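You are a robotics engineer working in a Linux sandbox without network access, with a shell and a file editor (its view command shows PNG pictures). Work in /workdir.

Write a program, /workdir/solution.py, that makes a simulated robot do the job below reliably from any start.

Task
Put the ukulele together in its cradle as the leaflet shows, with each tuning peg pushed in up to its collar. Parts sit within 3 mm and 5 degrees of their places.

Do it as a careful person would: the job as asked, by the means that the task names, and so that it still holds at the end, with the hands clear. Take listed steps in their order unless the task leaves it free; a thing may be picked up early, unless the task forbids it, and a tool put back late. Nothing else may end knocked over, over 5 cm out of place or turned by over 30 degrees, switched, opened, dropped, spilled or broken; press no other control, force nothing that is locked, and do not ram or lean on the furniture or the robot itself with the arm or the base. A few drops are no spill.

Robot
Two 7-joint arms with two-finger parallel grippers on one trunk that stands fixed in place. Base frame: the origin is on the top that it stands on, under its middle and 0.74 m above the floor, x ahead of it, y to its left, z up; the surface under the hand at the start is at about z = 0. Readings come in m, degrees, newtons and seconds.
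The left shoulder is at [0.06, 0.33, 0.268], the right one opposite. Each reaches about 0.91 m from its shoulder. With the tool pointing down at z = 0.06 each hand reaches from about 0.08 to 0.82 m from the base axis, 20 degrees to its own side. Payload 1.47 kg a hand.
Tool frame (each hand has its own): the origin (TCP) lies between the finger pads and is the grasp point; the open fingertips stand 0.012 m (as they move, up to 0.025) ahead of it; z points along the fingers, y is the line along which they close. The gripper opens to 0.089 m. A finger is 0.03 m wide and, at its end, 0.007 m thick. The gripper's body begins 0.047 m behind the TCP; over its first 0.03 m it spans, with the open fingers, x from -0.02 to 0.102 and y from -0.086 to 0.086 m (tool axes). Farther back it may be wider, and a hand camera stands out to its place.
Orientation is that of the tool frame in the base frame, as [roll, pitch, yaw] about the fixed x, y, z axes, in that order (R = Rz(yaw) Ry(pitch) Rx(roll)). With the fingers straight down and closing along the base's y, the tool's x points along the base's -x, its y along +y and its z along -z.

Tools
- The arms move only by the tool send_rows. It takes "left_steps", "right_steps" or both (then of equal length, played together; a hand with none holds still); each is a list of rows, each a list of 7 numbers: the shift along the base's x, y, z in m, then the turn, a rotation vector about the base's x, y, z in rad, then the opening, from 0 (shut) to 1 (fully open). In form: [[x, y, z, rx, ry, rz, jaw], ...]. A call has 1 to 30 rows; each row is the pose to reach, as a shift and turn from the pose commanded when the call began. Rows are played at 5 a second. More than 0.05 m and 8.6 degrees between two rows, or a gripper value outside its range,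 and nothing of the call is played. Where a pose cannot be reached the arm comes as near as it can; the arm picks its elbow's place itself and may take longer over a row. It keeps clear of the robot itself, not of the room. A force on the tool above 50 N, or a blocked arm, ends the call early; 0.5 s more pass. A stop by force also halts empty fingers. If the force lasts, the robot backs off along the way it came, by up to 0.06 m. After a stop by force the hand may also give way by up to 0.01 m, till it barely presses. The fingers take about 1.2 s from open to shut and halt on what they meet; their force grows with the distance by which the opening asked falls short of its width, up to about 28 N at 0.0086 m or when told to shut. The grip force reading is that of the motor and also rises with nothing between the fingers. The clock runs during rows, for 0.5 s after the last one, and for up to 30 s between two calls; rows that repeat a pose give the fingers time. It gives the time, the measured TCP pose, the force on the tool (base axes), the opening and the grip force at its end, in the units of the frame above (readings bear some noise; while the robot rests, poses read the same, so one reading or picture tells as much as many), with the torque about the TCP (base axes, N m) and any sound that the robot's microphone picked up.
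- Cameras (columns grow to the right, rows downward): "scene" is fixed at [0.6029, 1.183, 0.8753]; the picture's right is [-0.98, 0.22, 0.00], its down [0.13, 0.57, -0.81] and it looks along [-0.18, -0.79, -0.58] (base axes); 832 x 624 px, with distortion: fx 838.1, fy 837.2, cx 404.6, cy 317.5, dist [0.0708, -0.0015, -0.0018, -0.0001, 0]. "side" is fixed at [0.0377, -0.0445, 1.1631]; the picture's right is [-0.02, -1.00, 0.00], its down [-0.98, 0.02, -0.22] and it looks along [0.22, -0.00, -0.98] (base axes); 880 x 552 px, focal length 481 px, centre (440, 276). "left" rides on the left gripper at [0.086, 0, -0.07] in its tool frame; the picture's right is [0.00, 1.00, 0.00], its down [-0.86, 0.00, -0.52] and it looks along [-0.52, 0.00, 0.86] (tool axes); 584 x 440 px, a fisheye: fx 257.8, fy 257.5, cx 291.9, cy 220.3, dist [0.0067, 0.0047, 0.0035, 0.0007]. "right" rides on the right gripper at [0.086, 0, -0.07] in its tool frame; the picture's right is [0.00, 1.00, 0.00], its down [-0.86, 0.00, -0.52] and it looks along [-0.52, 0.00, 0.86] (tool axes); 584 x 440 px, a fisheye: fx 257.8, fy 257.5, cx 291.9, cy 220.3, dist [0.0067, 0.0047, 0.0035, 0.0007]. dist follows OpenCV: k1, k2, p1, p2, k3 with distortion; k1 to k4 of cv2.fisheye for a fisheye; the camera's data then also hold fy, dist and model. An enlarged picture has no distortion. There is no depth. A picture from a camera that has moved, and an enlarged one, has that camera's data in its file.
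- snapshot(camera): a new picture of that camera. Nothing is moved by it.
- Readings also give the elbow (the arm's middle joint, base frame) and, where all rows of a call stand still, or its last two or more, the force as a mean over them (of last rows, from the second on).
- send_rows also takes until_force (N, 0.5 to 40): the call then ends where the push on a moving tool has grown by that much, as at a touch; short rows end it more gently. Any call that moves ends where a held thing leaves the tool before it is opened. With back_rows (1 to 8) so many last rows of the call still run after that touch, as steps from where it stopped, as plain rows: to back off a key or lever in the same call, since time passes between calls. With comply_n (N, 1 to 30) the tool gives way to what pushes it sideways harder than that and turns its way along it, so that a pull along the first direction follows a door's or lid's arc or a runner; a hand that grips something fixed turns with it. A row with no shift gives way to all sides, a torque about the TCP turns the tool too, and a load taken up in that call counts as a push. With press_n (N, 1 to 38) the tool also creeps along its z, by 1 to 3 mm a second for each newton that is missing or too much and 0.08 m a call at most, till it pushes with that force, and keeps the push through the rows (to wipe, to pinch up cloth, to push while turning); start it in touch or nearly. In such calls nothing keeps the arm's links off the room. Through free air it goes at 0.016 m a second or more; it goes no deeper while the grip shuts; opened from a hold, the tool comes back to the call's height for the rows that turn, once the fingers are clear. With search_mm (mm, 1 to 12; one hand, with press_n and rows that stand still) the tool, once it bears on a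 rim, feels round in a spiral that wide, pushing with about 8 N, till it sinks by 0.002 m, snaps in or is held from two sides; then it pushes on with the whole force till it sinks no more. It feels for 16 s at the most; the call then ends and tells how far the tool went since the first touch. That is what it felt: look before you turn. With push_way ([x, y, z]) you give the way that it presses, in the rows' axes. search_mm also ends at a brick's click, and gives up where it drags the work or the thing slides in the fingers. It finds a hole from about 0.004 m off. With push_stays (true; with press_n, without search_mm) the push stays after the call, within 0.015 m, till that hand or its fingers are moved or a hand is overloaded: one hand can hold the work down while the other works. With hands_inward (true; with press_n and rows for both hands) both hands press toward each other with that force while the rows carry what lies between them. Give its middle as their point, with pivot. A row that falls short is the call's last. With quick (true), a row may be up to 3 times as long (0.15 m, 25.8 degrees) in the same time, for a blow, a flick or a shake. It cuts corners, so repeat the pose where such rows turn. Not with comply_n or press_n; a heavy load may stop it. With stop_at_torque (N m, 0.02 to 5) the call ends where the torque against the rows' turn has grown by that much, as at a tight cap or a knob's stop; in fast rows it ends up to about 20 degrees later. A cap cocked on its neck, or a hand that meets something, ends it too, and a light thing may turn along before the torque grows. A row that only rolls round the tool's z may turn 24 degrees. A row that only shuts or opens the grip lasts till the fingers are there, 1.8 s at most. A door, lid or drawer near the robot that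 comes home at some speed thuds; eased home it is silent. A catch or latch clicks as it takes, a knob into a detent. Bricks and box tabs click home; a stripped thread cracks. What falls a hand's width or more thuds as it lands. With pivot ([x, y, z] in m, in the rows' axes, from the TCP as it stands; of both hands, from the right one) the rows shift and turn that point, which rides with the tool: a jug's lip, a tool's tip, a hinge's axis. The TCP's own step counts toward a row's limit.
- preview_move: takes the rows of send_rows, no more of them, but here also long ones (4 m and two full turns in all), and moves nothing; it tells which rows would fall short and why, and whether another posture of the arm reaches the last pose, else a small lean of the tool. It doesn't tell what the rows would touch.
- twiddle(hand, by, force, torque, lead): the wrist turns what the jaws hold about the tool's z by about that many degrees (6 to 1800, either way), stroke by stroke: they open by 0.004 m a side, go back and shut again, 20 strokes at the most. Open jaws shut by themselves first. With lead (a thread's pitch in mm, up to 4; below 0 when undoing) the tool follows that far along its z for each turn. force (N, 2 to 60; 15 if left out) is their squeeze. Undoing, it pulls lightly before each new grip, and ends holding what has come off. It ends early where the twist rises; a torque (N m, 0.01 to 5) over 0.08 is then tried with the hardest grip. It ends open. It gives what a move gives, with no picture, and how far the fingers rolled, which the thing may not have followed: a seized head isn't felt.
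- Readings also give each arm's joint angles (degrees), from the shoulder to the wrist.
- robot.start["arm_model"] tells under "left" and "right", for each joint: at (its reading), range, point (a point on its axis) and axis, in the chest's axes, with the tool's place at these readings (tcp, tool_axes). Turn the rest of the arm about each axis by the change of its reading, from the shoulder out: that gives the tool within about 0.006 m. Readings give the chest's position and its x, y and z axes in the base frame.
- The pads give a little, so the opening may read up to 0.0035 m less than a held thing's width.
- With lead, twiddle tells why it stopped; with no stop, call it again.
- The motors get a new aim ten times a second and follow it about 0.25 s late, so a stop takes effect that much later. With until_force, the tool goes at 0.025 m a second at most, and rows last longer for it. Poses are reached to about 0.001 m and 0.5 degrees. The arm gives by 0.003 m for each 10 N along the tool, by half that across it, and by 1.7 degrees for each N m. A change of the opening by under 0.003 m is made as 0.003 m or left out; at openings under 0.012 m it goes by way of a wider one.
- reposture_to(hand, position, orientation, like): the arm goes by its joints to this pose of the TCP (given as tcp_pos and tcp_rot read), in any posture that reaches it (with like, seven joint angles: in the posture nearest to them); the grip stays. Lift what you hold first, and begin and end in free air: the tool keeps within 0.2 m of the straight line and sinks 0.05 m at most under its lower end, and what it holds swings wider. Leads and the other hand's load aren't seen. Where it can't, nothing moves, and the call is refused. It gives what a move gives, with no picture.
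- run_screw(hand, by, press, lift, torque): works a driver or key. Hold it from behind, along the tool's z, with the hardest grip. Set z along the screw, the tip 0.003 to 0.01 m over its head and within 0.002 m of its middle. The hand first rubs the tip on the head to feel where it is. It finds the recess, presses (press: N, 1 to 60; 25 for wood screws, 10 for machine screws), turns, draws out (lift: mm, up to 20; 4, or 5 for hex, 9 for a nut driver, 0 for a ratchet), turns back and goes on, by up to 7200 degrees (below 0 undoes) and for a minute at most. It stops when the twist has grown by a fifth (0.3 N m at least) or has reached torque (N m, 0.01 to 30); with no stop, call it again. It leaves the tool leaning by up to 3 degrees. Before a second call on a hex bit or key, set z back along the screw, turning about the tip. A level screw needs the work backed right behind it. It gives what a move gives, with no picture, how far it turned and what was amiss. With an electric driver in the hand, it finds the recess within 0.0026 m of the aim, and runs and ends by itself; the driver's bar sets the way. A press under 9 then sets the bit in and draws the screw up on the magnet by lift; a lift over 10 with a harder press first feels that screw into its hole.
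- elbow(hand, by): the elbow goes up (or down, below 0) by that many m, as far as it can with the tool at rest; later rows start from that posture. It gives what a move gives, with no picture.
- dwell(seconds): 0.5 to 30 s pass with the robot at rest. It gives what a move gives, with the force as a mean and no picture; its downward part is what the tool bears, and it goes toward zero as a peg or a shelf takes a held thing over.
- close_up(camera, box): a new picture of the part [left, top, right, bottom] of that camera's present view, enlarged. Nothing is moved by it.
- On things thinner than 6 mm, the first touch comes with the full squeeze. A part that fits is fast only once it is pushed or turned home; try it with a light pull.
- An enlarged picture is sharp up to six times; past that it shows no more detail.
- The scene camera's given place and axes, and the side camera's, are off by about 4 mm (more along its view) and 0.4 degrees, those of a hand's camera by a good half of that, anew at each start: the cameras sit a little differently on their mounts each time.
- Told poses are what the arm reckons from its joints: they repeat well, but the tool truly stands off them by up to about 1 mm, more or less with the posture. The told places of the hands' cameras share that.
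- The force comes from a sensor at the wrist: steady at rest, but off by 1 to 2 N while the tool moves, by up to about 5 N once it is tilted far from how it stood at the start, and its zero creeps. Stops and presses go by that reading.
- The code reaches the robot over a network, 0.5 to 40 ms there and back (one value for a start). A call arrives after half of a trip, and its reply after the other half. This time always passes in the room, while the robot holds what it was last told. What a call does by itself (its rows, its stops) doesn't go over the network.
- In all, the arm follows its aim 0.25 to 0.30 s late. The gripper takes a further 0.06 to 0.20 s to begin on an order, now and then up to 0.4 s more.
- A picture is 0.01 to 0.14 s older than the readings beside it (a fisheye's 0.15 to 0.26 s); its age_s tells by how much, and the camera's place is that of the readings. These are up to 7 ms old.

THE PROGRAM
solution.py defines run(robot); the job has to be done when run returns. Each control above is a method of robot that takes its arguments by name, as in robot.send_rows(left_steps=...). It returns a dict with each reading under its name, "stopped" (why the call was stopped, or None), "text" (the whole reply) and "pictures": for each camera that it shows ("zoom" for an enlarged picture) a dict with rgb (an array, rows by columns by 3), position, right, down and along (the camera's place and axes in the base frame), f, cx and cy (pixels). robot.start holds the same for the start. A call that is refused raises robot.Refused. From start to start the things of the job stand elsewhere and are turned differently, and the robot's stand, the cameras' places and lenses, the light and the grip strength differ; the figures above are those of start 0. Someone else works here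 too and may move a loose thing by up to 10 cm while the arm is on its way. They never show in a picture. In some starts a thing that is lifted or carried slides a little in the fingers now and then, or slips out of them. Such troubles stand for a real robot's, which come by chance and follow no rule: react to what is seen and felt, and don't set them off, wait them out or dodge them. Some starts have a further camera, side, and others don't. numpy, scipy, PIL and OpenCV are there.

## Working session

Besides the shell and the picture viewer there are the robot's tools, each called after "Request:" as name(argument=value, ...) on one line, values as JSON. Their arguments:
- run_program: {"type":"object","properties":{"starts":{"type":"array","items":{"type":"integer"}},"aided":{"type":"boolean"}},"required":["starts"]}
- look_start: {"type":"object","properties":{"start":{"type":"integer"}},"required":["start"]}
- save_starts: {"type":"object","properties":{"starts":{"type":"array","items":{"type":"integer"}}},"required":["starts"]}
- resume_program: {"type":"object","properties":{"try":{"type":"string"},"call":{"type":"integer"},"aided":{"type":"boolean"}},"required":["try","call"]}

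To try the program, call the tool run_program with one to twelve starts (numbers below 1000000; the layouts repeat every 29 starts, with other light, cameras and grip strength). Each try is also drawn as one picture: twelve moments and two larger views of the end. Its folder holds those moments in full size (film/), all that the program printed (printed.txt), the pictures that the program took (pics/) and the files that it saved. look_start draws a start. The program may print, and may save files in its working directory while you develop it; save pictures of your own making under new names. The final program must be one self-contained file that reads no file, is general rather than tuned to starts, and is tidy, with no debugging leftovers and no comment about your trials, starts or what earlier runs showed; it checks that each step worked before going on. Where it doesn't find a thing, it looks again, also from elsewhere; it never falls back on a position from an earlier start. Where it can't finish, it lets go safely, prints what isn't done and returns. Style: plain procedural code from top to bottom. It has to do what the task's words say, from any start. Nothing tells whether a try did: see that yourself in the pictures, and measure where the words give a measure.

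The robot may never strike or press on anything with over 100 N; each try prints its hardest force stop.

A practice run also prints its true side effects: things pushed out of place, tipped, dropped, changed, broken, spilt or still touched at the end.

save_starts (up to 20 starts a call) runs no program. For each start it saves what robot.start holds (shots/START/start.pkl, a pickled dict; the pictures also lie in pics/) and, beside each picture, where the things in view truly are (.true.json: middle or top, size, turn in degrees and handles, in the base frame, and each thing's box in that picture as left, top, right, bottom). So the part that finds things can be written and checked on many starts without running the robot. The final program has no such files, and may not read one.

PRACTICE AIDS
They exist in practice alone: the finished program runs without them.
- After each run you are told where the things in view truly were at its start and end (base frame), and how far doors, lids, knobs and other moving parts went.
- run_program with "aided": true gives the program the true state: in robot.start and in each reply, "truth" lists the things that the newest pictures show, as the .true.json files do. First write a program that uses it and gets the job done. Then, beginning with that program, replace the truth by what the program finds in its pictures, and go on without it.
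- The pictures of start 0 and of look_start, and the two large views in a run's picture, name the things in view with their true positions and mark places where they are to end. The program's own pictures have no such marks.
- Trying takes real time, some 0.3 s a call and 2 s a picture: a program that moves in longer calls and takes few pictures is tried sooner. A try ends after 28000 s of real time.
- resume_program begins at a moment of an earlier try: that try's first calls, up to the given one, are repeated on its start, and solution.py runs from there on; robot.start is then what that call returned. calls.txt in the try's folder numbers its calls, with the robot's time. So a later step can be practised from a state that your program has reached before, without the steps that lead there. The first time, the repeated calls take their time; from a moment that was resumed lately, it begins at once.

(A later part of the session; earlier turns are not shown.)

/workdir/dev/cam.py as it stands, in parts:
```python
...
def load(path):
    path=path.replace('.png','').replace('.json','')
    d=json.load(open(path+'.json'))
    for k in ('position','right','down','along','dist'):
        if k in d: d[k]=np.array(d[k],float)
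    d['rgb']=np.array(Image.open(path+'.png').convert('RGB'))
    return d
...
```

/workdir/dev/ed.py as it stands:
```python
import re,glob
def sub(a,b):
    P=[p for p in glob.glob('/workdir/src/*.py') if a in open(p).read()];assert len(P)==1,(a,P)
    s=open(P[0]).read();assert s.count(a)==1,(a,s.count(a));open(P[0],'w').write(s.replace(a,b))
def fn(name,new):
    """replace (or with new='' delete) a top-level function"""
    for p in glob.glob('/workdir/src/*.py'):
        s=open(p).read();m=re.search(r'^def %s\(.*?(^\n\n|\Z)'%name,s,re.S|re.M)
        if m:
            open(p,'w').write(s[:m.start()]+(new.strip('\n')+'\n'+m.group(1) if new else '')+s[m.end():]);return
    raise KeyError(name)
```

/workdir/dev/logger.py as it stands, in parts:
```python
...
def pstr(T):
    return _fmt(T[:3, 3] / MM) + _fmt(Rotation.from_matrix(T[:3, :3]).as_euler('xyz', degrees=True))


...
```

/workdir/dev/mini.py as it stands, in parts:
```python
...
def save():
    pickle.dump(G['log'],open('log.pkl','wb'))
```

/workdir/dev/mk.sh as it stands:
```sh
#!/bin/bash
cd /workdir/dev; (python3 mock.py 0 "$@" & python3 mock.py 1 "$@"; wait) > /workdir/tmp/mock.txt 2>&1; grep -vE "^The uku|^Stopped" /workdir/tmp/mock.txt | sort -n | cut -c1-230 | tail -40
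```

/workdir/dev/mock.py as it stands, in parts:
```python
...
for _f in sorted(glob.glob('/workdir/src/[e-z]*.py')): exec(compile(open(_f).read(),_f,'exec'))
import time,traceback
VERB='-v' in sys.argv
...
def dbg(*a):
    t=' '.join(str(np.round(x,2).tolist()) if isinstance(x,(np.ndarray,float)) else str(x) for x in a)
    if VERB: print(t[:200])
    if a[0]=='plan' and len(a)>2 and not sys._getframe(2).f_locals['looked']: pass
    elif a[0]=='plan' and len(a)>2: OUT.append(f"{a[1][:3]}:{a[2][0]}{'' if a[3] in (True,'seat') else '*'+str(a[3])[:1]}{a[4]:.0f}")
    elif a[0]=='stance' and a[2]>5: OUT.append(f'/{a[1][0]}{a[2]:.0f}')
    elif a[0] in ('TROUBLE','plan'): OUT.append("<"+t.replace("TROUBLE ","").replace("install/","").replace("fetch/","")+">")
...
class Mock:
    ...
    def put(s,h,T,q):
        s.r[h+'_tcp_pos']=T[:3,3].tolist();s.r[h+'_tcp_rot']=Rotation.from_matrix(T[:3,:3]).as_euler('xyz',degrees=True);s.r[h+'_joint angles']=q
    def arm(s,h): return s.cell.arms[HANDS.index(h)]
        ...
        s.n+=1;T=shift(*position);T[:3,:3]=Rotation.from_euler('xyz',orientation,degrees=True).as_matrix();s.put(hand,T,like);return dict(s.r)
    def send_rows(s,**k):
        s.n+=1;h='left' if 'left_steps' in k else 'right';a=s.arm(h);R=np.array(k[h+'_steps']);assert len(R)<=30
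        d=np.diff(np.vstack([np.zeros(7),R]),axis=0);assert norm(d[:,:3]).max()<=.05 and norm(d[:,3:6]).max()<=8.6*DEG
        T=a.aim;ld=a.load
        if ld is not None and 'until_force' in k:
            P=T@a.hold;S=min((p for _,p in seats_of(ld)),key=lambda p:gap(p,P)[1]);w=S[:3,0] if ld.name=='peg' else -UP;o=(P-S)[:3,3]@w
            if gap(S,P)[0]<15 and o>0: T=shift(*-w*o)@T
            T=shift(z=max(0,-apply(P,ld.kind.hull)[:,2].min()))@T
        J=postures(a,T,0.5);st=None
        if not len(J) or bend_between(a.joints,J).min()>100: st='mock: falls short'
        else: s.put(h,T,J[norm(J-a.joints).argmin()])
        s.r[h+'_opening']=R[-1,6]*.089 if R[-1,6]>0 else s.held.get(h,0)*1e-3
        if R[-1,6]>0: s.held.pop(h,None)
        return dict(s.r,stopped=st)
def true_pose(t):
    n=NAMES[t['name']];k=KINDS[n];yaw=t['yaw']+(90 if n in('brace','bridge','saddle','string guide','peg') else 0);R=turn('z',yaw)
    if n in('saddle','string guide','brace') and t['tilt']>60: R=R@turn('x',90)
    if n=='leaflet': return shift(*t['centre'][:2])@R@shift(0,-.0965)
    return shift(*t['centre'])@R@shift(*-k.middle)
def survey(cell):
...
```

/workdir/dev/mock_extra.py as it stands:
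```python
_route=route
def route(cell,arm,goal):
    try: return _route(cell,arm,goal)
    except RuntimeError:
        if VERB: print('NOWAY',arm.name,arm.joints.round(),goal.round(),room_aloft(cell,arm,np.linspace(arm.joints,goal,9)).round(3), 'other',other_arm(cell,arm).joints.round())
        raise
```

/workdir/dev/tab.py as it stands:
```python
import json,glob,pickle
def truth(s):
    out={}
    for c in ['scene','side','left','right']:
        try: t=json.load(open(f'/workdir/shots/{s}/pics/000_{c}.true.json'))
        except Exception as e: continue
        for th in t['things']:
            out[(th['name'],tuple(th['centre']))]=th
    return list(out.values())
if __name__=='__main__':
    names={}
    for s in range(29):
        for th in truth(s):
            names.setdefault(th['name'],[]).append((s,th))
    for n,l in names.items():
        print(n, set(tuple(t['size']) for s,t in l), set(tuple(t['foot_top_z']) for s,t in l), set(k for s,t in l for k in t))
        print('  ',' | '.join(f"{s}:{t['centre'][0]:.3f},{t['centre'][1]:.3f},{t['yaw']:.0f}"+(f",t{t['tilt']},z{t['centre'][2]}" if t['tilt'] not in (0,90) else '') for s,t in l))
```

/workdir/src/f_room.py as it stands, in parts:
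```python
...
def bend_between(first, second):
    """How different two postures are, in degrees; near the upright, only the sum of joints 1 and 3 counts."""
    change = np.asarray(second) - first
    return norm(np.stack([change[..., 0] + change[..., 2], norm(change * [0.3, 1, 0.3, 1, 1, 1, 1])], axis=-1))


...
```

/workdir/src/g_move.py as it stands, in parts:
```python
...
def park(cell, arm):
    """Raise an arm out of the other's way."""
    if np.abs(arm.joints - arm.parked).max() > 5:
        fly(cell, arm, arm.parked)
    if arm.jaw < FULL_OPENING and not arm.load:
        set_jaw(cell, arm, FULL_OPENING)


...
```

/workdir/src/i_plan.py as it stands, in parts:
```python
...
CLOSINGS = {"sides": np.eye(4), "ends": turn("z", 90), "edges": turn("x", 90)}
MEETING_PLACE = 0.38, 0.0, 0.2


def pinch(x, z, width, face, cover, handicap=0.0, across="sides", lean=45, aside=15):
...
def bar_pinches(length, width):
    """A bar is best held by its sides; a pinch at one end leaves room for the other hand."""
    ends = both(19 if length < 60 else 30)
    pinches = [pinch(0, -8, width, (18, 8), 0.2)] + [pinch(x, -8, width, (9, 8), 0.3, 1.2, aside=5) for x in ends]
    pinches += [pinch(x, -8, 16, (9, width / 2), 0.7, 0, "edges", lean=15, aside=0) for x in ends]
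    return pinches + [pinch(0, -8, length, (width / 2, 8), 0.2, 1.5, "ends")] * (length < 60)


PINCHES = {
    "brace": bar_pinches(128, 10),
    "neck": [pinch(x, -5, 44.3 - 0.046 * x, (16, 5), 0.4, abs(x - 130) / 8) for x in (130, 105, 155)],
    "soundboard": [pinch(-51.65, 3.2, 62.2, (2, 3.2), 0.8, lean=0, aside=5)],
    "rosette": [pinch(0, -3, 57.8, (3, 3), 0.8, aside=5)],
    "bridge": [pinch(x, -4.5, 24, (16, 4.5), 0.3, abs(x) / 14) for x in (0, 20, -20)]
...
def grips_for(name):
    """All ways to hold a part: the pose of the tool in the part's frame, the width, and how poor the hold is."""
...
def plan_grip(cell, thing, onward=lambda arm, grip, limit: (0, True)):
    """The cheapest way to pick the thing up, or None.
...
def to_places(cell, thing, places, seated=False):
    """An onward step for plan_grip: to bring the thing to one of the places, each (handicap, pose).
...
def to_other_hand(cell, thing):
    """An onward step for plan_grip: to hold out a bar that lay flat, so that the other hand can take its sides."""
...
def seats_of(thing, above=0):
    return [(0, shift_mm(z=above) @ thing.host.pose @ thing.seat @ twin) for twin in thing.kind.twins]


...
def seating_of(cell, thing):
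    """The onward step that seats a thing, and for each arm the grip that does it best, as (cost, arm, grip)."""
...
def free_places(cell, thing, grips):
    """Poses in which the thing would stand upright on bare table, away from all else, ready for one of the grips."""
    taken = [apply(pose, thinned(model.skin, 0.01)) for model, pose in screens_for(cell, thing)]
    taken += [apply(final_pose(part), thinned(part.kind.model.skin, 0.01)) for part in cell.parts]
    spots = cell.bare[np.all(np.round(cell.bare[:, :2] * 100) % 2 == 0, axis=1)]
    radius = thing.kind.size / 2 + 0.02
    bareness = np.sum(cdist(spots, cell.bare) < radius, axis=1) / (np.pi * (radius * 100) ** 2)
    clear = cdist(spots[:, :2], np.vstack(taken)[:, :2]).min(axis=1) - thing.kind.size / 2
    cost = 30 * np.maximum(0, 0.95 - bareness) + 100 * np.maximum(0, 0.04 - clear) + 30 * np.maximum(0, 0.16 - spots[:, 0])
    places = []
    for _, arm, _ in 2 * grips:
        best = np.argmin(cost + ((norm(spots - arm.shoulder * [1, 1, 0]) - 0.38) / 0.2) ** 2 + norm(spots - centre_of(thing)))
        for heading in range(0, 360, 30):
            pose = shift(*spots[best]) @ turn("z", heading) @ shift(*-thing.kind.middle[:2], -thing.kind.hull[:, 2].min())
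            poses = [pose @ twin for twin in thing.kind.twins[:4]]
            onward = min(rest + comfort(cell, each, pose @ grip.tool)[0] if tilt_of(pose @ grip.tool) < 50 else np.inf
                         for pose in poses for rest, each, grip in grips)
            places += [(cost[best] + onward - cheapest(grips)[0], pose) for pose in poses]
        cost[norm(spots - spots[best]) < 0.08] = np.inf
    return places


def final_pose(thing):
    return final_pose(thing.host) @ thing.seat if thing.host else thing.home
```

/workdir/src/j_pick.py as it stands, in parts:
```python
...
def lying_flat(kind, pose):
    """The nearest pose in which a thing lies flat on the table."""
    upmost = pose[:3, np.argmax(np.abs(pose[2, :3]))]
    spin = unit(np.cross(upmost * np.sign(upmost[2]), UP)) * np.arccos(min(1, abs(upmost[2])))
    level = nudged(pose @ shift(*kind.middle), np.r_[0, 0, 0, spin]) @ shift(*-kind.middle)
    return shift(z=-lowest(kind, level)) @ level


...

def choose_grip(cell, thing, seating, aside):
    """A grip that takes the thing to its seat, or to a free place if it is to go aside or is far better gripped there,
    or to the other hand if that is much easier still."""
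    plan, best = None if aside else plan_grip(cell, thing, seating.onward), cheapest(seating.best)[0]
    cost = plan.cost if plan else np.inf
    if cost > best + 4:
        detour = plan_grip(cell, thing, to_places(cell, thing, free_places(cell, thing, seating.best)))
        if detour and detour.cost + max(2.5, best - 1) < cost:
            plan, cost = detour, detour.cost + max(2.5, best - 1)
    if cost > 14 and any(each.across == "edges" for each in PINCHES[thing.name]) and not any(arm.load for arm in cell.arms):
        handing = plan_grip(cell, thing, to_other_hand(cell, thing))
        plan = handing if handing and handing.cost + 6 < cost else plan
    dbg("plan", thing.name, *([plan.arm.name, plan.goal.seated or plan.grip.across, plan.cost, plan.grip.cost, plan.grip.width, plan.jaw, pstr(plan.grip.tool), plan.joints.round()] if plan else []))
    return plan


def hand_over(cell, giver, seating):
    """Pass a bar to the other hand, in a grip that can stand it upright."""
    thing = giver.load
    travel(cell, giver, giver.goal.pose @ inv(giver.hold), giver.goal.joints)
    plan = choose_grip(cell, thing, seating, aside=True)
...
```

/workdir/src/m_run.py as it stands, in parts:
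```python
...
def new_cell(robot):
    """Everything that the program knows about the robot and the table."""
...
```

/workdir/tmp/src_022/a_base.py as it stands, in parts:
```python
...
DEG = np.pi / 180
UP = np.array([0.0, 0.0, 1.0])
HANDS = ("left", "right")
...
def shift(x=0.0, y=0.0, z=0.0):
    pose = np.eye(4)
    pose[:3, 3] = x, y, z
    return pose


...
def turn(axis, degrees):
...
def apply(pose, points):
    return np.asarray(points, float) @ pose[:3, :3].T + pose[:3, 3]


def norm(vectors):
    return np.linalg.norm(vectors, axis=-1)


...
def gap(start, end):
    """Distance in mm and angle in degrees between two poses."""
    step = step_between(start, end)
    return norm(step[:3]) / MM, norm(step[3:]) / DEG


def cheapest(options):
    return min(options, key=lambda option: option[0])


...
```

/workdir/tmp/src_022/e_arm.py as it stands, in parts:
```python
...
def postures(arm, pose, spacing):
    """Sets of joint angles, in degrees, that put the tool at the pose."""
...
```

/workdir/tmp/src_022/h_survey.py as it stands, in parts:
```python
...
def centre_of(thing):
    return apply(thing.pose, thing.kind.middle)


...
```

```bash
cd /workdir/dev; python3 - <<'E'
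s=open('mock.py').read()
s=s.replace("not sys._getframe(2).f_locals['looked']","not sys._getframe(2).f_locals.get('looked',1)")
old=s[s.index("    def send_rows(s,**k):"):s.index("def true_pose")]
new='''    def send_rows(s,**k):
        s.n+=1;st=None
        for h in HANDS:
            if h+'_steps' not in k: continue
            a=s.arm(h);R=np.array(k[h+'_steps']);assert len(R)<=30
            d=np.diff(np.vstack([np.zeros(7),R]),axis=0);assert norm(d[:,:3]).max()<=.05 and norm(d[:,3:6]).max()<=8.6*DEG
            T=a.aim;ld=a.load
            if ld is not None and 'until_force' in k:
                P=T@a.hold;S=min((p for _,p in seats_of(ld)),key=lambda p:gap(p,P)[1]);w=S[:3,0] if ld.name=='peg' else -UP;o=(P-S)[:3,3]@w
                if gap(S,P)[0]<15 and o>0: T=shift(*-w*o)@T
                T=shift(z=max(0,-apply(P,ld.kind.hull)[:,2].min()))@T
            J=postures(a,T,0.5)
            if not len(J) or bend_between(a.joints,J).min()>100: st='mock: falls short'
            else: s.put(h,T,J[norm(J-a.joints).argmin()])
            s.r[h+'_opening']=R[-1,6]*.089 if R[-1,6]>0 else s.held.get(h,0)*1e-3
            if R[-1,6]>0: s.held.pop(h,None)
        return dict(s.r,stopped=st)
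'''
s=s.replace(old,new)
open('mock.py','w').write(s)
E
ls mock_extra.py 2>/dev/null; timeout 570 ./mk.sh 1 27
```

```text
mock_extra.py
1 177s 632 bra:r10 ros:l*s2 nec:l2 sou:l4 ros:l2 bri:r3 sad:r*e5 sad:l*s15 sad:l5 str:l9 fre:r4 peg:r11 /l8 peg:r13 /l8 peg:r8 /l7 peg:r6
27 124s 305 bra:r7 ros:l*s3 nec:l2 sou:l4 ros:l2 bri:r3 <plan saddle> <there is no grip on the saddle @ pick_up> <plan saddle> <there is no grip on the saddle @ pick_up> <plan saddle> <there is no grip on the saddle @ pick_up> <pl
```

```bash
cd /workdir/dev; cat mock_extra.py; cat u4.py; python3 - <<'E'
from tab import truth
for t in truth(27):
    print(t['name'],[round(x,3) for x in t['centre']],round(t['yaw']),round(t['tilt']))
E
```

```text
_route=route
def route(cell,arm,goal):
    try: return _route(cell,arm,goal)
    except RuntimeError:
        if VERB: print('NOWAY',arm.name,arm.joints.round(),goal.round(),room_aloft(cell,arm,np.linspace(arm.joints,goal,9)).round(3), 'other',other_arm(cell,arm).joints.round())
        raise
# u4.py layout step: state just before that step (earlier parts fitted); prints the plan
from mock import *
import mock
def state(lay,step):
    mock.LAY=lay;m=Mock(lay);cell=new_cell(m);mock.survey(cell)
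    for p in cell.parts[:step]: p.pose,p.fitted=final_pose(p),True
    for a in cell.arms: park(cell,a)
    return cell,cell.parts[step]
if __name__=='__main__':
  for a in sys.argv[1:]:
    lay,step=map(int,a.split(':'));cell,t=state(lay,step);t0=time.time()
    seating=to_places(cell,t,seats_of(t,t.drop),backed=t.name=='peg');G=seating_grips(cell,t,seating);t1=time.time()
    print(a,t.name,pstr(t.pose),'body',cell.things[1].pose[:2,3],[(round(c,1),x.name[0]) for c,x,g in G])
    def show(tag,p): print('  ',tag,*([p.arm.name,round(p.cost,1),pstr(p.grip.tool),p.joints.round(),p.goal.joints.round(),pstr(p.goal.pose)] if p else []),f'{time.time()-t1:.0f}s')
    show('direct',plan_grip(cell,t,seating))
    if G: P=free_places(cell,t,G);print('   places',np.round([min(c for c,_ in P[i:i+len(P)//4]) for i in range(0,len(P),len(P)//4)],1));show('detour',plan_grip(cell,t,to_places(cell,t,P)))
spruce brace [0.024, -0.16, 0.008] -173 0
ukulele neck [0.475, -0.097, 0.03] -90 0
spruce soundboard [0.375, 0.475, 0.022] 73 0
rosette ring [0.353, -0.23, 0.006] -1 0
ukulele bridge [0.406, -0.037, 0.005] 12 0
fretboard [0.48, 0.209, 0.017] -90 0
white saddle [0.367, 0.012, 0.002] 166 90
black string guide [0.153, 0.019, 0.008] -23 0
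tuning peg [0.321, -0.346, 0.012] -92 81
tuning peg [0.394, -0.332, 0.02] -90 90
tuning peg [0.314, -0.388, 0.02] -90 90
tuning peg [0.394, -0.388, 0.02] -90 90
leaflet [0.62, 0.049, 0.133] -90 0
ukulele body [0.32, 0.18, 0.034] -90 0
```

```bash
cd /workdir; ls shots/27/pics; cat src/c_parts2.py; grep -n "def bar" -A14 src/c_parts.py
```

```text
000_left.json
000_left.png
000_left.true.json
000_right.json
000_right.png
000_right.true.json
000_scene.json
000_scene.png
000_scene.true.json
000_side.json
000_side.png
000_side.true.json
# Colours as (middle, width) of log red/green, log green/blue and log brightness, against the table's.
MAHOGANY = (0.52, 0.38, 0.1), (0.17, 0.2, 0.6)
ROSEWOOD = (0.21, 0.18, -0.3), (0.1, 0.12, 0.7)
SPRUCE = (0.26, 0.5, 0.6), (0.1, 0.18, 0.4)
WHITE = (0.1, 0.17, 0.95), (0.1, 0.13, 0.35)
BLACK = (0.04, 0.04, -1.0), (0.12, 0.14, 0.4)
SHEEN = (0.06, 0.06, -0.15), (0.1, 0.12, 0.6)
TABLE = (0.0, 0.0, -0.1), (0.07, 0.08, 0.6)

ONE_WAY = [np.eye(4)]
TWO_WAYS = [np.eye(4), turn("z", 180)]
FOUR_WAYS = TWO_WAYS + [turn("x", 180), turn("y", 180)]


def lying(height, roll=0):
    return shift_mm(z=height) @ turn("x", roll)


def kind_of(model, colours, patch, lies, twins=ONE_WAY):
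    """A kind of thing: its colours and where they show, how it may lie, and the turns that leave it the same."""
    middle = (model.skin.min(axis=0) + model.skin.max(axis=0)) / 2
    twins = [shift(*middle) @ twin @ shift(*-middle) for twin in twins]
    return Record(model=model, colours=colours, patch=np.array(patch, float) * MM, lies=lies, twins=twins,
                  middle=middle, hull=model.hull,
                  size=np.ptp(model.skin, axis=0).max())


def bar_kind(length, width, colours):
    patch = corners(np.linspace(-0.42, 0.42, 9) * length, [0], [-8])
    return kind_of(bar_model(length, width), colours, patch, [lying(16), lying(width / 2, 90)], FOUR_WAYS)


KINDS = {
    "leaflet": kind_of(leaflet_model(), [WHITE], corners(range(-200, 201, 10), [8], [14]), [lying(0)]),
    "body": kind_of(body_model(), [MAHOGANY], at_height(outline(22, 40), 0), [lying(60)]),
    "soundboard": kind_of(board_model(), [SPRUCE], at_height(outline(14, 40), 0), [lying(20)]),
    "neck": kind_of(neck_model(), [MAHOGANY], corners(range(5, 285, 10), [0], [0]), [lying(48)]),
    "fretboard": kind_of(fretboard_model(), [ROSEWOOD], corners(range(-95, 96, 7), both(10), [0]), [lying(14)]),
    "rack": kind_of(rack_model(), [SPRUCE], corners(range(-60, 61, 12), (-41, 0, 41), [0]), [lying(4.5)]),
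    "holder": kind_of(holder_model(), [SPRUCE], corners(range(-55, 56, 10), both(6), [0]), [lying(12)], TWO_WAYS),
    "rosette": kind_of(ring_model(), [ROSEWOOD], circle(23.7, (0, 0, 0)), [lying(12)],
                       [turn("z", angle) for angle in range(0, 360, 15)]),
    "bridge": kind_of(bridge_model(), [ROSEWOOD], corners(range(-30, 31, 6), both(7.5), [0]), [lying(9)], TWO_WAYS),
    "brace": bar_kind(128, 10, [SPRUCE]),
    "peg": kind_of(peg_model(), [WHITE], corners((-23, -18, -14), (-5, 0, 5), [0]), [lying(17), lying(7)],
                   [np.eye(4), turn("x", 180)]),
    "saddle": bar_kind(39, 4, [WHITE]),
    "string guide": bar_kind(36, 6, [BLACK, SHEEN]),
}
CRADLE = cradle_model()
BODY_ON_PLATE = body_model(line(rectangle((-139.5, 132), both(99.8), -53.1)))


92:def bar_model(length, width):
93-    return model_of([block(both(length / 2), both(width / 2), (-16, 0))])
94-
95-
96-def peg_model():
97-    button = []
98-    for a, b in itertools.product(np.linspace(0, np.pi / 2, 4), repeat=2):
99-        x, y, z = 4.06 * (np.array([np.cos(a) * np.cos(b), np.sin(a) * np.cos(b), np.sin(b)]) - 1)
100-        button += corners(both(9.53 + x, -18.5), both(10.56 + y), both(4.55 + z))
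101-    profiles = [(3.96, -10), (3.96, -4)], [(3.96, -5), (5.7, -3.06), (5.7, 0)], [(3.48, -1), (3.48, 24.5), (1.67, 26.5)]
102-    return model_of([solid(button)] + [turned(profile, axis=0) for profile in profiles], 0.7)
103-
104-
105-def rack_model():
106-    pieces = [block(both(70), both(45), (-4.5, 0))]
```

```bash
cd /workdir/dev; python3 - <<'E'
from ed import *
sub('''            places += [(cost[best] + onward - cheapest(grips)[0], pose) for pose in poses]
''','''            places += [(cost[best] + onward - cheapest(grips)[0], pose) for pose in poses]
            places.append((cost[best] + 11, lying_flat(thing.kind, spot @ shift(*-centre_of(thing)) @ thing.pose)))
''')
sub('''            pose = shift(*spots[best]) @ turn("z", heading) @ shift(*-thing.kind.middle[:2], -thing.kind.hull[:, 2].min())
            poses = [pose @ twin for twin in thing.kind.twins[:4]]
''','''            spot = shift(*spots[best]) @ turn("z", heading)
            poses = [lying_flat(thing.kind, spot @ shift(*-thing.kind.middle)) @ twin for twin in thing.kind.twins[:4]]
''')
sub('''    """Poses in which the thing would stand upright on bare table, away from all else, ready for one of the grips."""
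''','''    """Places on bare table, away from all else: upright and ready for one of the grips, or failing that as the thing lies."""
''')
E
timeout 570 ./mk.sh 27 2
```

```text
2 230s 635 bra:r4 ros:l*s3 sad:l*s5 nec:l2 sou:l5 ros:l2 bri:l8 sad:r5 str:l8 fre:r3 peg:l4 /r6 peg:l*s5 peg:l5 /r8 /r5 peg:r6 peg:r*e6 peg:r4
27 131s 305 bra:r7 ros:l*s3 nec:l2 sou:l4 ros:l2 bri:r3 <plan saddle> <there is no grip on the saddle @ pick_up> <plan saddle> <there is no grip on the saddle @ pick_up> <plan saddle> <there is no grip on the saddle @ pick_up> <pl
```

```bash
cd /workdir/dev; cat > u4.py <<'E'
# u4.py layout:step: state just before that step (earlier parts fitted); prints the plan
from mock import *
import mock
def state(lay,step):
    mock.LAY=lay;m=Mock(lay);cell=new_cell(m);mock.survey(cell)
    for p in cell.parts[:step]: p.pose,p.fitted=final_pose(p),True
    for a in cell.arms: park(cell,a)
    return cell,cell.parts[step]
def show(tag,p): print('  ',tag,*([p.arm.name,round(p.cost,1),p.grip.across,pstr(p.grip.tool),p.joints.round()]+([p.goal.joints.round(),pstr(p.goal.pose)] if p.goal is not True else []) if p else []))
if __name__=='__main__':
  for a in sys.argv[1:]:
    lay,step=map(int,a.split(':'));cell,t=state(lay,step)
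    S=seating_of(cell,t)
    print(a,t.name,pstr(t.pose),'body',cell.things[1].pose[:2,3],[(round(c,1),x.name[0]) for c,x,g in S.best])
    show('plain',plan_grip(cell,t))
    show('direct',plan_grip(cell,t,S.onward))
    P=free_places(cell,t,S.best);print('   places',np.round([min(c for c,_ in P[i:i+len(P)//4]) for i in range(0,len(P),len(P)//4)],1));show('detour',plan_grip(cell,t,to_places(cell,t,P)))
    if t.name in('saddle','brace','string guide'): show('hand',plan_grip(cell,t,to_other_hand(cell,t)))
E
python3 u4.py 27:5; python3 - <<'E'
from mock import *
import collections
for n in PINCHES: print(n,collections.Counter(g.across for g in grips_for(n)))
E
```

```text
27:5 saddle [359.24, 13.94, 2.0][90.0, 0.0, -104.0] body [0.32 0.18] [(np.float64(4.6), 'l'), (np.float64(3.0), 'r')]
   plain
   direct
   places [3.  1.9 3.7 1.9]
   detour
   hand
brace Counter({'sides': 1022, 'edges': 36})
neck Counter({'sides': 1194})
soundboard Counter({'sides': 12})
rosette Counter({'sides': 120})
bridge Counter({'sides': 1440, 'ends': 420})
saddle Counter({'sides': 998, 'ends': 626, 'edges': 40})
string guide Counter({'sides': 998, 'ends': 598, 'edges': 40})
fretboard Counter({'sides': 1300})
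peg Counter({'ends': 520, 'sides': 268})
```

```bash
cd /workdir/dev; grep -n "def cradle_model" -A16 ../src/c_parts.py; python3 - <<'E'
from PIL import Image
im=Image.open('/workdir/shots/27/pics/000_side.png').crop((330,150,560,330)).resize((920,720),Image.LANCZOS);im.save('/workdir/tmp/a.png')
from u4 import *
cell,t=state(27,1);t=cell.parts[5]
show('plain',plan_grip(cell,t))
cell.parts[4].pose=final_pose(cell.parts[4])
show('plain',plan_grip(cell,t))
E
```

```text
40:def cradle_model():
41-    """The cradle, in the frame of the body that it holds."""
42-    pieces = [block((-139.5, 132), both(100), (-60, -52)), block((132, 270), both(32), (-60, -52)),
43-              block((243, 268), both(31.5), (-53, -22))]
44-    return model_of(pieces + [block((243, 268), (19 * side, 32 * side), (-53, -4)) for side in both(1)], 2)
45-
46-
47-def board_model():
48-    pieces = [line(at_height(outline(inset), 0), light=light) for inset, light in ((0.83, 1), (2.87, -1))]
49-    pieces += [line(circle(23, (45.16, 0, 0), sides=72), light=-1)] + [pin(-51.65, y, 8.4) for y in both(28)]
50-    edge = outline(0, 33)[16:]
51-    for pair in zip(edge[:-1], edge[1:]):
52-        strip = np.vstack([pair, np.multiply(pair, [1, -1])])
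53-        pieces.append(solid(at_height(strip, 0) + at_height(strip, -3.3) + at_height(strip * 0.95, -10), False))
54-    return model_of(pieces, 2)
55-
56-
   plain
   plain
```

View /workdir/tmp/a.png

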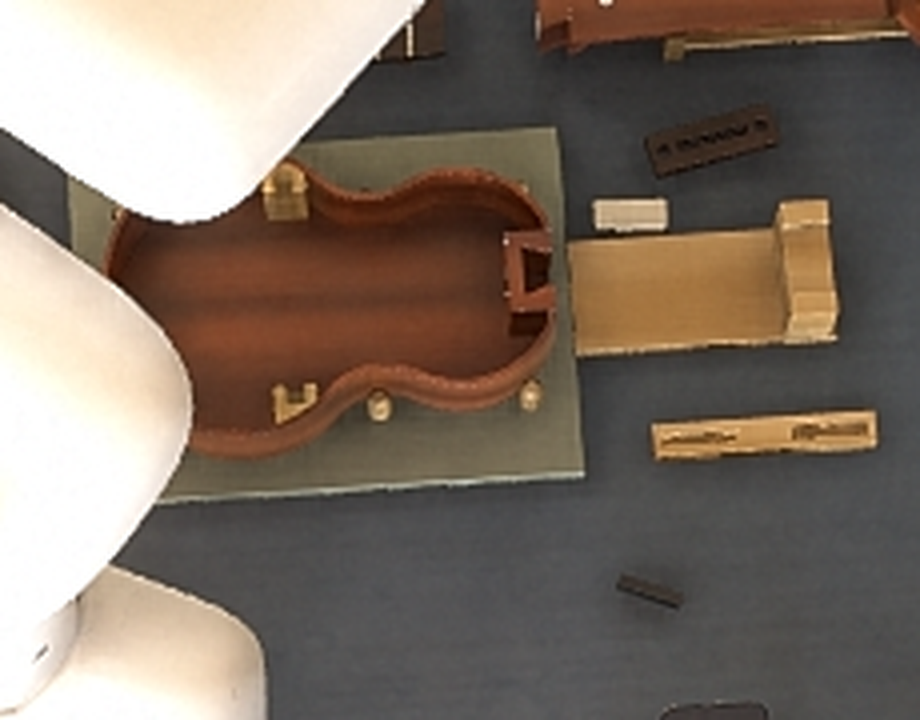

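```bash
cd /workdir/dev; python3 - <<'E'
from ed import *
sub('''(width / 2, 8), 0.2, 1.5, "ends")] * (length < 60)''','''(width / 2, 8), 0.3, 1.5, "ends", lean=90, aside=10)] * (length < 60)''')
E
python3 u4.py 27:5;python3 - <<'E'
from u4 import *
cell,t=state(27,1);t=cell.parts[5]
show('plain',plan_grip(cell,t))
t.pose=shift(.367,.012,.002)@turn('z',-90)@turn('x',90)@shift(*-t.kind.middle)
show('plain',plan_grip(cell,t))
cell.parts[1].pose=final_pose(cell.parts[1])
show('plain',plan_grip(cell,t))
E
```

```text
27:5 saddle [359.24, 13.94, 2.0][90.0, 0.0, -104.0] body [0.32 0.18] [(np.float64(4.6), 'l'), (np.float64(3.0), 'r')]
   plain right 6.2 ends [0.0, 23.95, -18.0][90.0, -90.0, 0.0] [  49.   19.   -2.  130.    1.   31. -120.]
   direct
   places [3.  1.9 3.7 1.9]
   detour
   hand
   plain right 5.8 ends [-0.0, -23.45, 2.0][-90.0, 90.0, 0.0] [  49.   19.   -2.  130.    1.   31. -120.]
   plain
   plain/workdir/dev/u4.py:15: UserWarning: Gimbal lock detected. Setting third angle to zero since it is not possible to uniquely determine all angles.
  show('plain',plan_grip(cell,t))
<stdin>:3: UserWarning: Gimbal lock detected. Setting third angle to zero since it is not possible to uniquely determine all angles.
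```

```bash
cd /workdir/dev; python3 - <<'E'
from ed import *
sub('''(width / 2, 8), 0.3, 1.5, "ends", lean=90, aside=10)]''','''(width / 2, 8), 0.15, 1.5, "ends", lean=90)]''')
s=open('mock.py').read()
s=s.replace("    if n=='leaflet': return","    if n=='saddle' and LAY==27: R=turn('z',-90)@turn('x',90)\n    if n=='leaflet': return")
s=s.replace("import time,traceback","import time,traceback,warnings;warnings.simplefilter('ignore')")
open('mock.py','w').write(s)
E
python3 u4.py 27:5;python3 - <<'E'
from u4 import *
cell,t=state(27,1);t=cell.parts[5]
show('plain',plan_grip(cell,t))
print(json.load(open('/workdir/shots/27/pics/000_side.true.json'))[6] if 0 else [x for x in truth(27) if 'saddle' in x['name']])
E
```

```text
27:5 saddle [359.0, 12.0, 2.0][90.0, 0.0, -90.0] body [0.32 0.18] [(np.float64(4.6), 'l'), (np.float64(3.0), 'r')]
   plain right 7.0 ends [0.0, 24.95, 2.0][90.0, -90.0, 0.0] [ 45.  19.   2. 129.  -1.  31.  48.]
   direct
   places [3.  1.9 3.7 1.9]
   detour
   hand
   plain right 9.7 ends [0.0, 26.98, -3.97][180.0, 60.0, 90.0] [  20.   35.   22.  107.    7.   64. -144.]
[{'name': 'white saddle', 'centre': [0.367, 0.012, 0.002], 'size': [0.004, 0.039, 0.016], 'yaw': 166.0, 'tilt': 90, 'foot_top_z': [0.0, 0.004], 'box': [518, 104, 536, 119]}]
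```

```bash
cd /workdir/dev; python3 - <<'E'
from ed import *
sub('''            places.append((cost[best] + 11, lying_flat(thing.kind, spot @ shift(*-centre_of(thing)) @ thing.pose)))
''','')
sub('''            spot = shift(*spots[best]) @ turn("z", heading)
            poses = [lying_flat(thing.kind, spot @ shift(*-thing.kind.middle)) @ twin for twin in thing.kind.twins[:4]]
''','''            pose = lying_flat(thing.kind, shift(*spots[best]) @ turn("z", heading) @ shift(*-thing.kind.middle))
            poses = [pose @ twin for twin in thing.kind.twins[:4]]
''')
sub('''    """Places on bare table, away from all else: upright and ready for one of the grips, or failing that as the thing lies."""
''','''    """Poses in which the thing would stand upright on bare table, away from all else, ready for one of the grips."""
''')
sub('''(width / 2, 8), 0.15, 1.5, "ends", lean=90)]''','''(width / 2, 8), 0.25, 1.5, "ends", lean=90)]''')
fn('choose_grip','''def choose_grip(cell, thing, seating, aside):
    """A grip that takes the thing to its seat, or to a free place if it is to go aside or is far better gripped there.

    A bar that lies flat goes to the other hand instead, if need be by way of a free place.
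    """
    plan, best = None if aside else plan_grip(cell, thing, seating.onward), cheapest(seating.best)[0]
    cost = plan.cost if plan else np.inf
    if cost > best + 4:
        places = free_places(cell, thing, seating.best)
        detours = [(max(2.5, best - 1), to_places(cell, thing, places))]
        if thing.name in BARS and abs(thing.pose[2, 2]) < 0.5:
            flat = [(0, lying_flat(thing.kind, pose @ turn("x", 90))) for _, pose in places]
            detours += [(6, to_other_hand(cell, thing)), (16, to_places(cell, thing, flat))]
        for handicap, onward in detours:
            detour = plan_grip(cell, thing, onward) if handicap < cost else None
            if detour and detour.cost + handicap < cost:
                plan, cost = detour, detour.cost + handicap
    dbg("plan", thing.name, *([plan.arm.name, plan.goal.seated or plan.grip.across, plan.cost, plan.grip.cost, plan.grip.width, plan.jaw, pstr(plan.grip.tool), plan.joints.round()] if plan else []))
    return plan
''')
sub('''MEETING_PLACE = 0.38, 0.0, 0.2
''','''MEETING_PLACE = 0.38, 0.0, 0.2
BARS = "brace", "saddle", "string guide"
''')
E
timeout 570 ./mk.sh 27 8
```

```text
8 248s 605 bra:l4 bri:l*s4 str:l*s5 nec:l2 sou:l4 ros:r8 bri:l4 sad:l6 str:l4 fre:l3 peg:r11 /l8 peg:r13 /l8 peg:r8 /l7 <plan peg> <there is no grip on the peg @ pick_up> <plan peg> <there is no grip on the peg @ pick_up> <plan pe
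27 245s 716 bra:r7 ros:l*s3 nec:l2 sou:l4 ros:l2 bri:r3 sad:r*e8 sad:r*e4 sad:l*s14 sad:r4 str:l5 fre:r3 peg:l*e7 peg:l4 /r6 peg:l*s5 peg:l4 /r8 /r5 peg:r6 peg:r5 <the left arm has no clear way @ press_home/stand_against/travel/fl
```

```bash
cd /workdir/dev; cat ../tmp/mock.txt | cut -c150-420; python3 u4.py 8:11; python3 - <<'E'
from tab import truth
from PIL import Image
import json
for t in truth(8):
    if 'peg' in t['name'] or 'body' in t['name']: print(t['name'],[round(x,3) for x in t['centre']],round(t['yaw']),round(t['tilt']))
for n in range(29):
    tr=truth(n);b=[t for t in tr if t['name']=='ukulele body'][0]['centre']
    print(n,b[:2],[(round(t['centre'][0]-b[0]-.035,3),round(t['centre'][1]-b[1]+.54,3),t['centre'][2],round(t['yaw']),round(t['tilt'])) for t in tr if 'peg' in t['name'] and t['centre'][2]<.0195])
E
grep -n "def rack_model" -A12 ../src/c_parts.py
```

```text
peg:r6 peg:r5 <the left arm has no clear way @ press_home/stand_against/travel/fly/route/route/balk>

on the peg @ pick_up> <plan peg> <there is no grip on the peg @ pick_up> <plan peg> <there is no grip on the peg @ pick_up> <plan peg> <there is no grip on the peg @ pick_up> <plan peg> <there is no grip on the peg @ pick_up> <plan peg> <there is no grip on the 
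8:11 peg [338.77, -426.0, 15.0][0.0, 0.0, 0.0] body [0.27 0.13] [(np.float64(3.8), 'l'), (np.float64(3.6), 'r')]
   plain
   direct
   places [0.8 1.1 0.7 0.5]
   detour
tuning peg [0.264, -0.382, 0.02] -90 90
tuning peg [0.344, -0.382, 0.02] -90 90
tuning peg [0.264, -0.438, 0.02] -90 90
tuning peg [0.338, -0.426, 0.015] -90 90
ukulele body [0.27, 0.13, 0.034] -90 0
0 [0.32, 0.18] [(-0.038, 0.012, 0.011, -85, 93)]
1 [0.27, 0.13] []
2 [0.32, 0.18] [(0.031, -0.014, 0.015, -89, 90)]
3 [0.32, 0.18] [(-0.035, 0.015, 0.012, -89, 81), (0.038, 0.015, 0.014, -87, 88)]
4 [0.32, 0.18] []
5 [0.32, 0.18] []
6 [0.27, 0.13] [(0.037, -0.016, 0.015, -83, 87)]
7 [0.32, 0.18] [(-0.035, -0.009, 0.011, -89, 93)]
8 [0.27, 0.13] [(0.033, -0.016, 0.015, -90, 90)]
9 [0.32, 0.18] [(0.03, 0.014, 0.015, -91, 89)]
10 [0.32, 0.23] [(-0.033, 0.015, 0.011, -82, 93)]
11 [0.32, 0.18] []
12 [0.32, 0.18] []
13 [0.32, 0.18] [(0.036, 0.008, 0.011, -90, 93)]
14 [0.32, 0.18] [(0.031, -0.012, 0.011, -91, 93)]
15 [0.32, 0.18] [(0.03, -0.006, 0.011, -89, 93)]
16 [0.32, 0.18] [(0.033, 0.01, 0.011, -91, 93)]
17 [0.32, 0.13] [(0.037, -0.011, 0.011, -96, 93)]
18 [0.32, 0.18] [(-0.04, -0.014, 0.014, -85, 85)]
19 [0.32, 0.18] [(0.04, -0.001, 0.011, -91, 93)]
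20 [0.27, 0.13] [(0.042, 0.008, 0.011, -90, 93)]
21 [0.32, 0.18] []
22 [0.27, 0.13] [(-0.034, -0.014, 0.012, -94, 81), (0.032, -0.011, 0.011, -87, 93)]
23 [0.32, 0.18] [(-0.04, 0.01, 0.011, -91, 93)]
24 [0.32, 0.13] [(0.031, -0.014, 0.015, -90, 90)]
25 [0.27, 0.13] [(0.035, -0.012, 0.011, -93, 93)]
26 [0.32, 0.13] [(0.034, 0.016, 0.015, -90, 90), (-0.042, -0.013, 0.014, -92, 90)]
27 [0.32, 0.18] [(-0.034, 0.014, 0.012, -92, 81)]
28 [0.32, 0.18] [(-0.05, -0.008, 0.011, -89, 94)]
105:def rack_model():
106-    pieces = [block(both(70), both(45), (-4.5, 0))]
107-    for x, y in itertools.product(both(40), both(28)):
108-        pieces += [block(both(4.9, x - 18.8), both(4.9, y), (-2, 10.7)),
109-                   block(both(5.9, x + 14.2), both(7, y), (-2, 11.6))]
110-        pieces += [block(both(5.9, x + 14.2), both(1.85, y + cheek), (-2, 17.3)) for cheek in both(6.05)]
111-    return model_of(pieces, 1.5)
112-
113-
114-def holder_model():
115-    slots = [line(rectangle(xs, both(half), 0), light=-1) for xs, half in (((-56, -15), 2.7), ((16, 55), 3.6))]
116-    return model_of([block(both(59.5), both(9), (-12, 0))] + slots, 1.5)
117-
```

```bash
cd /workdir; ls runs | tr '\n' ' '; for d in runs/022_start89 runs/022_start96 runs/*start37 runs/*start35 runs/*start47; do echo $d; grep -h "peg" $d/dbg.txt | grep -vE "plan|RESULT|TROUBLE" | head -8 | cut -c1-150; done; cat src/h_survey.py
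```

```text
003_start0 004_start0 005_start0 005_start29 005_start58 006_start10 006_start29 007_start29 007_start30 007_start35 007_start37 007_start38 007_start39 007_start41 007_start43 007_start45 007_start47 007_start49 007_start54 008_start43 009_start43 010_start31 010_start33 010_start43 011_start31 012_start31 013_start39 013_start43 013_start46 014_start29 015_start43 016_start39 016_start43 016_start46 017_start39 017_start43 017_start46 018_start46 019_start46 020_start46 021_start100 021_start101 021_start102 021_start87 021_start89 021_start91 021_start96 021_start99 022_start100 022_start101 022_start102 022_start87 022_start89 022_start91 022_start96 022_start99 runs/022_start89
[81] found peg [(0.53, [315.0, -332.0, 21.0]), (0.52, [315.0, -388.0, 21.0]), (0.51, [386.0, -374.0, 15.0]), (0.49, [394.0, -332.0, 21.0]), (0.14, [34
runs/022_start96
[81] found peg [(0.55, [315.0, -332.0, 19.0]), (0.53, [315.0, -388.0, 20.0]), (0.5, [395.0, -388.0, 20.0]), (0.4, [386.0, -346.0, 15.0])]
runs/007_start37
runs/007_start35
runs/007_start47
# ---------------------------------------------------------------- the survey

LOOKOUTS = {"left": [(0.42, 0.1, 180), (0.24, 0.08, 150), (0.3, 0.14, 60), (0.42, 0.42, 180)],
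            "right": [(0.45, -0.12, 180), (0.24, -0.1, 210), (0.17, -0.06, 100), (0.52, -0.34, 180), (0.3, -0.42, 160)]}
FLOORS = (0, 9, 63)


def named(cell, name):
    return [thing for thing in cell.things if thing.name == name and not thing.strayed]


def screens_for(cell, *subjects):
    """The models and poses of all known things but the subjects."""
    screens = [(thing.kind.model, thing.pose) for thing in cell.things
               if not thing.strayed and all(thing is not each for each in subjects)]
    return screens + [(CRADLE, body.home @ shift_mm(z=-1.5)) for body in named(cell, "body") if body.home is not None]


def centre_of(thing):
    return apply(thing.pose, thing.kind.middle)


def levelled(pose, height):
    return shift(*pose[:2, 3], height) @ turn("z", np.arctan2(pose[1, 0], pose[0, 0]) / DEG)


def table_shows(views, points):
    """For each view and point, how much the picture looks like bare table there; not a number if it is out of view."""
    shares = []
    for view in views:
        spots = pixels(view, points)
        alike = likeness(view, colours_at(view.image, spots[None])[0], TABLE)
        shares.append(np.where(in_picture(view, spots) & (spots[:, 1] < 0.93 * len(view.image)), alike, np.nan))
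    return np.array(shares)


def measure_table(cell):
    """Note the bare parts of the table and its extent; walls stand along its far and right edges."""
    grid = np.array(corners(np.arange(-0.2, 1.0, 0.01), np.arange(-0.9, 0.9, 0.01), [0]))
    shares = table_shows(cell.views, grid)
    bare = np.nansum(shares, axis=0) > 0.3 * np.isfinite(shares).sum(axis=0)
    bare = cv2.morphologyEx(bare.reshape(120, 180).astype(np.uint8), cv2.MORPH_OPEN, np.ones((5, 5))).ravel() > 0
    cell.near, cell.far = np.percentile(grid[bare, :2], [0.3, 99.7], axis=0)
    cell.bare = grid[np.all(np.isnan(shares), axis=0) < (np.nan_to_num(shares).max(axis=0) > 0.5) & bare]


def sweep(cell):
    """Take fresh views of the whole table."""
    cell.views = []
    for arm in cell.arms:
        park(cell, other_arm(cell, arm))
        for x, y, heading in LOOKOUTS[arm.name]:
            travel(cell, arm, looking(x, y, 0.42, heading))
            cell.views.append(picture(cell, arm))


def circle_over(cell, arms, points):
    """Views of the points from three sides, taken by whichever of the arms gets there best."""
    tours = []
    for arm in arms:
        stops = []
        for side in (60, 180, 300):
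            options = []
            for veer, x, y in itertools.product((0, -25, 25), *[(0, -0.05, 0.05, -0.14, 0.14)] * 2):
                pose = looking(*points.mean(axis=0)[:2] + (x, y), 0.26, side + veer)
                options.append((best_posture(cell, arm, pose)[0] + abs(veer) / 50 + 20 * np.hypot(x, y), pose))
            stops.append(cheapest(options))
        tours.append((sum(cost for cost, _ in stops), arm, stops))
    _, arm, stops = cheapest(tours)
    park(cell, other_arm(cell, arm))
    for _, pose in stops:
        travel(cell, arm, pose)
        cell.views.append(picture(cell, arm, points))
    return cell.views[-len(stops):]


def calibrate_cameras(cell, body):
    for arm in cell.arms[::-1]:
        views = circle_over(cell, [arm], apply(body.pose, body.kind.hull))
        arm.mount, seen = calibrate(BODY_ON_PLATE, body.pose, views)
        body.pose = body.home = levelled(seen, body.pose[2, 3])
        for view in cell.views:
            view.pose = view.told @ view.arm.mount
        score = edge_score(BODY_ON_PLATE, seen, views)
        dbg("calibrated", arm.name, score, pstr(arm.mount), pstr(seen))
        if score < 0.6:
            raise RuntimeError("the body is not where it seemed to be")


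def find(cell, things, views, floors=(0,)):
    """Give each of some like things one of the places where the views show such a thing."""
    name, kind, screens = things[0].name, things[0].kind, screens_for(cell, *things)
    found = []
    for score, pose in search(kind, views, screens, floors, tries=12 if kind.size > 0.13 else 60):
        middle = apply(pose, kind.middle)
        inside = min(distance_to(model, apply(inv(place), middle)) for model, place in [(cell.stand, np.eye(4)), *screens])
        if np.all((cell.near < middle[:2]) & (middle[:2] < cell.far)) and inside > -0.01:
            found.append((score - 0.1 * misses_at(cell, name, middle), pose))
    found.sort(key=lambda entry: -entry[0])
    dbg("found", name, [(round(float(score), 2), (apply(pose, kind.middle) / MM).round().tolist()) for score, pose in found[:len(things) + 1]])
    for thing, (score, pose) in zip(things, found):
        if score > 0.3:
            thing.pose, thing.strayed = pose if thing.host else levelled(pose, kind.lies[0][2, 3]), False
            guess = guess_of(kind.model, thing.pose, spread(2, 3) if thing.host else spread((3, 3, 0.2), (0.1, 0.1, 2)))
            thing.pose = fit([guess], views_of(centre_of(thing), views, ())[:5] or views, screens, 3)[0].pose


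def survey(cell):
    """Look over the whole table, calibrate the hand cameras on the body, and note where everything lies."""
    sweep(cell)
    measure_table(cell)
    dbg("table", cell.near, cell.far)
    for name in KINDS:
        things, views = [thing for thing in cell.things if thing.name == name], cell.views
        for rack in named(cell, "rack") if name == "peg" else ():
            views = circle_over(cell, cell.arms, apply(rack.pose, rack.kind.hull * 1.3))
        find(cell, things, views)
        if name == "body":
            calibrate_cameras(cell, *things)


def find_again(cell, thing):
    """Look for a thing near where it was last, then all over the table; it may also lie on the ukulele."""
    if thing.pose is not None:
        around = centre_of(thing) * [1, 1, 0] + corners(both(0.12), both(0.12), [0])
        find(cell, [thing], circle_over(cell, cell.arms, around), FLOORS)
    if thing.strayed:
        sweep(cell)
        find(cell, [thing], cell.views, FLOORS)
    if thing.strayed:
        raise RuntimeError(f"the {thing.name} is nowhere to be seen")


def miss(cell, thing, message):
    """Note that a thing is not where it was thought to be, and give up the present attempt."""
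    thing.strayed = True
    cell.misses.append((thing.name, centre_of(thing)))
    raise RuntimeError(message)


def misses_at(cell, name, point):
    return sum(other == name and norm(place - point) < 0.015 for other, place in cell.misses)
```

```bash
cd /workdir/dev; grep -n close_up ../runs/022_start89/calls.txt | sed -n 16,18p | cut -c1-60; grep -n close_up ../runs/022_start96/calls.txt | sed -n 16,18p | cut -c1-60; cat pics.py
```

```text
73:73 140.4 s close_up
77:77 145.7 s close_up
81:81 150.9 s close_up
73:73 138.6 s close_up
77:77 143.9 s close_up
81:81 149.2 s close_up
# pics.py run start:call,call ... : the raw pictures taken at or just before these calls
from show import *
n=int(sys.argv[1]);ims=[];lab=[]
for a in sys.argv[2:]:
    s,calls=a.split(':');s=int(s);L=pickle.load(open(rundir(n,s)+'/log.pkl','rb'))
    for c in calls.split(','):
        c=max(i for i in range(int(c)+1) if L[i][0]=='close_up');v=loadview(n,s,c,None);ims.append(draw(v,[]));lab.append(f'{s}:{c}')
k=len(ims);sheet(ims,min(k,3) if k<=6 else 4 if k<=12 else 6,420 if k<=6 else 330 if k<=12 else 240,labels=lab)
```

```bash
cd /workdir/dev; python3 pics.py 22 89:73,77,81 96:73,77,81
```

```text
(no output)
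```

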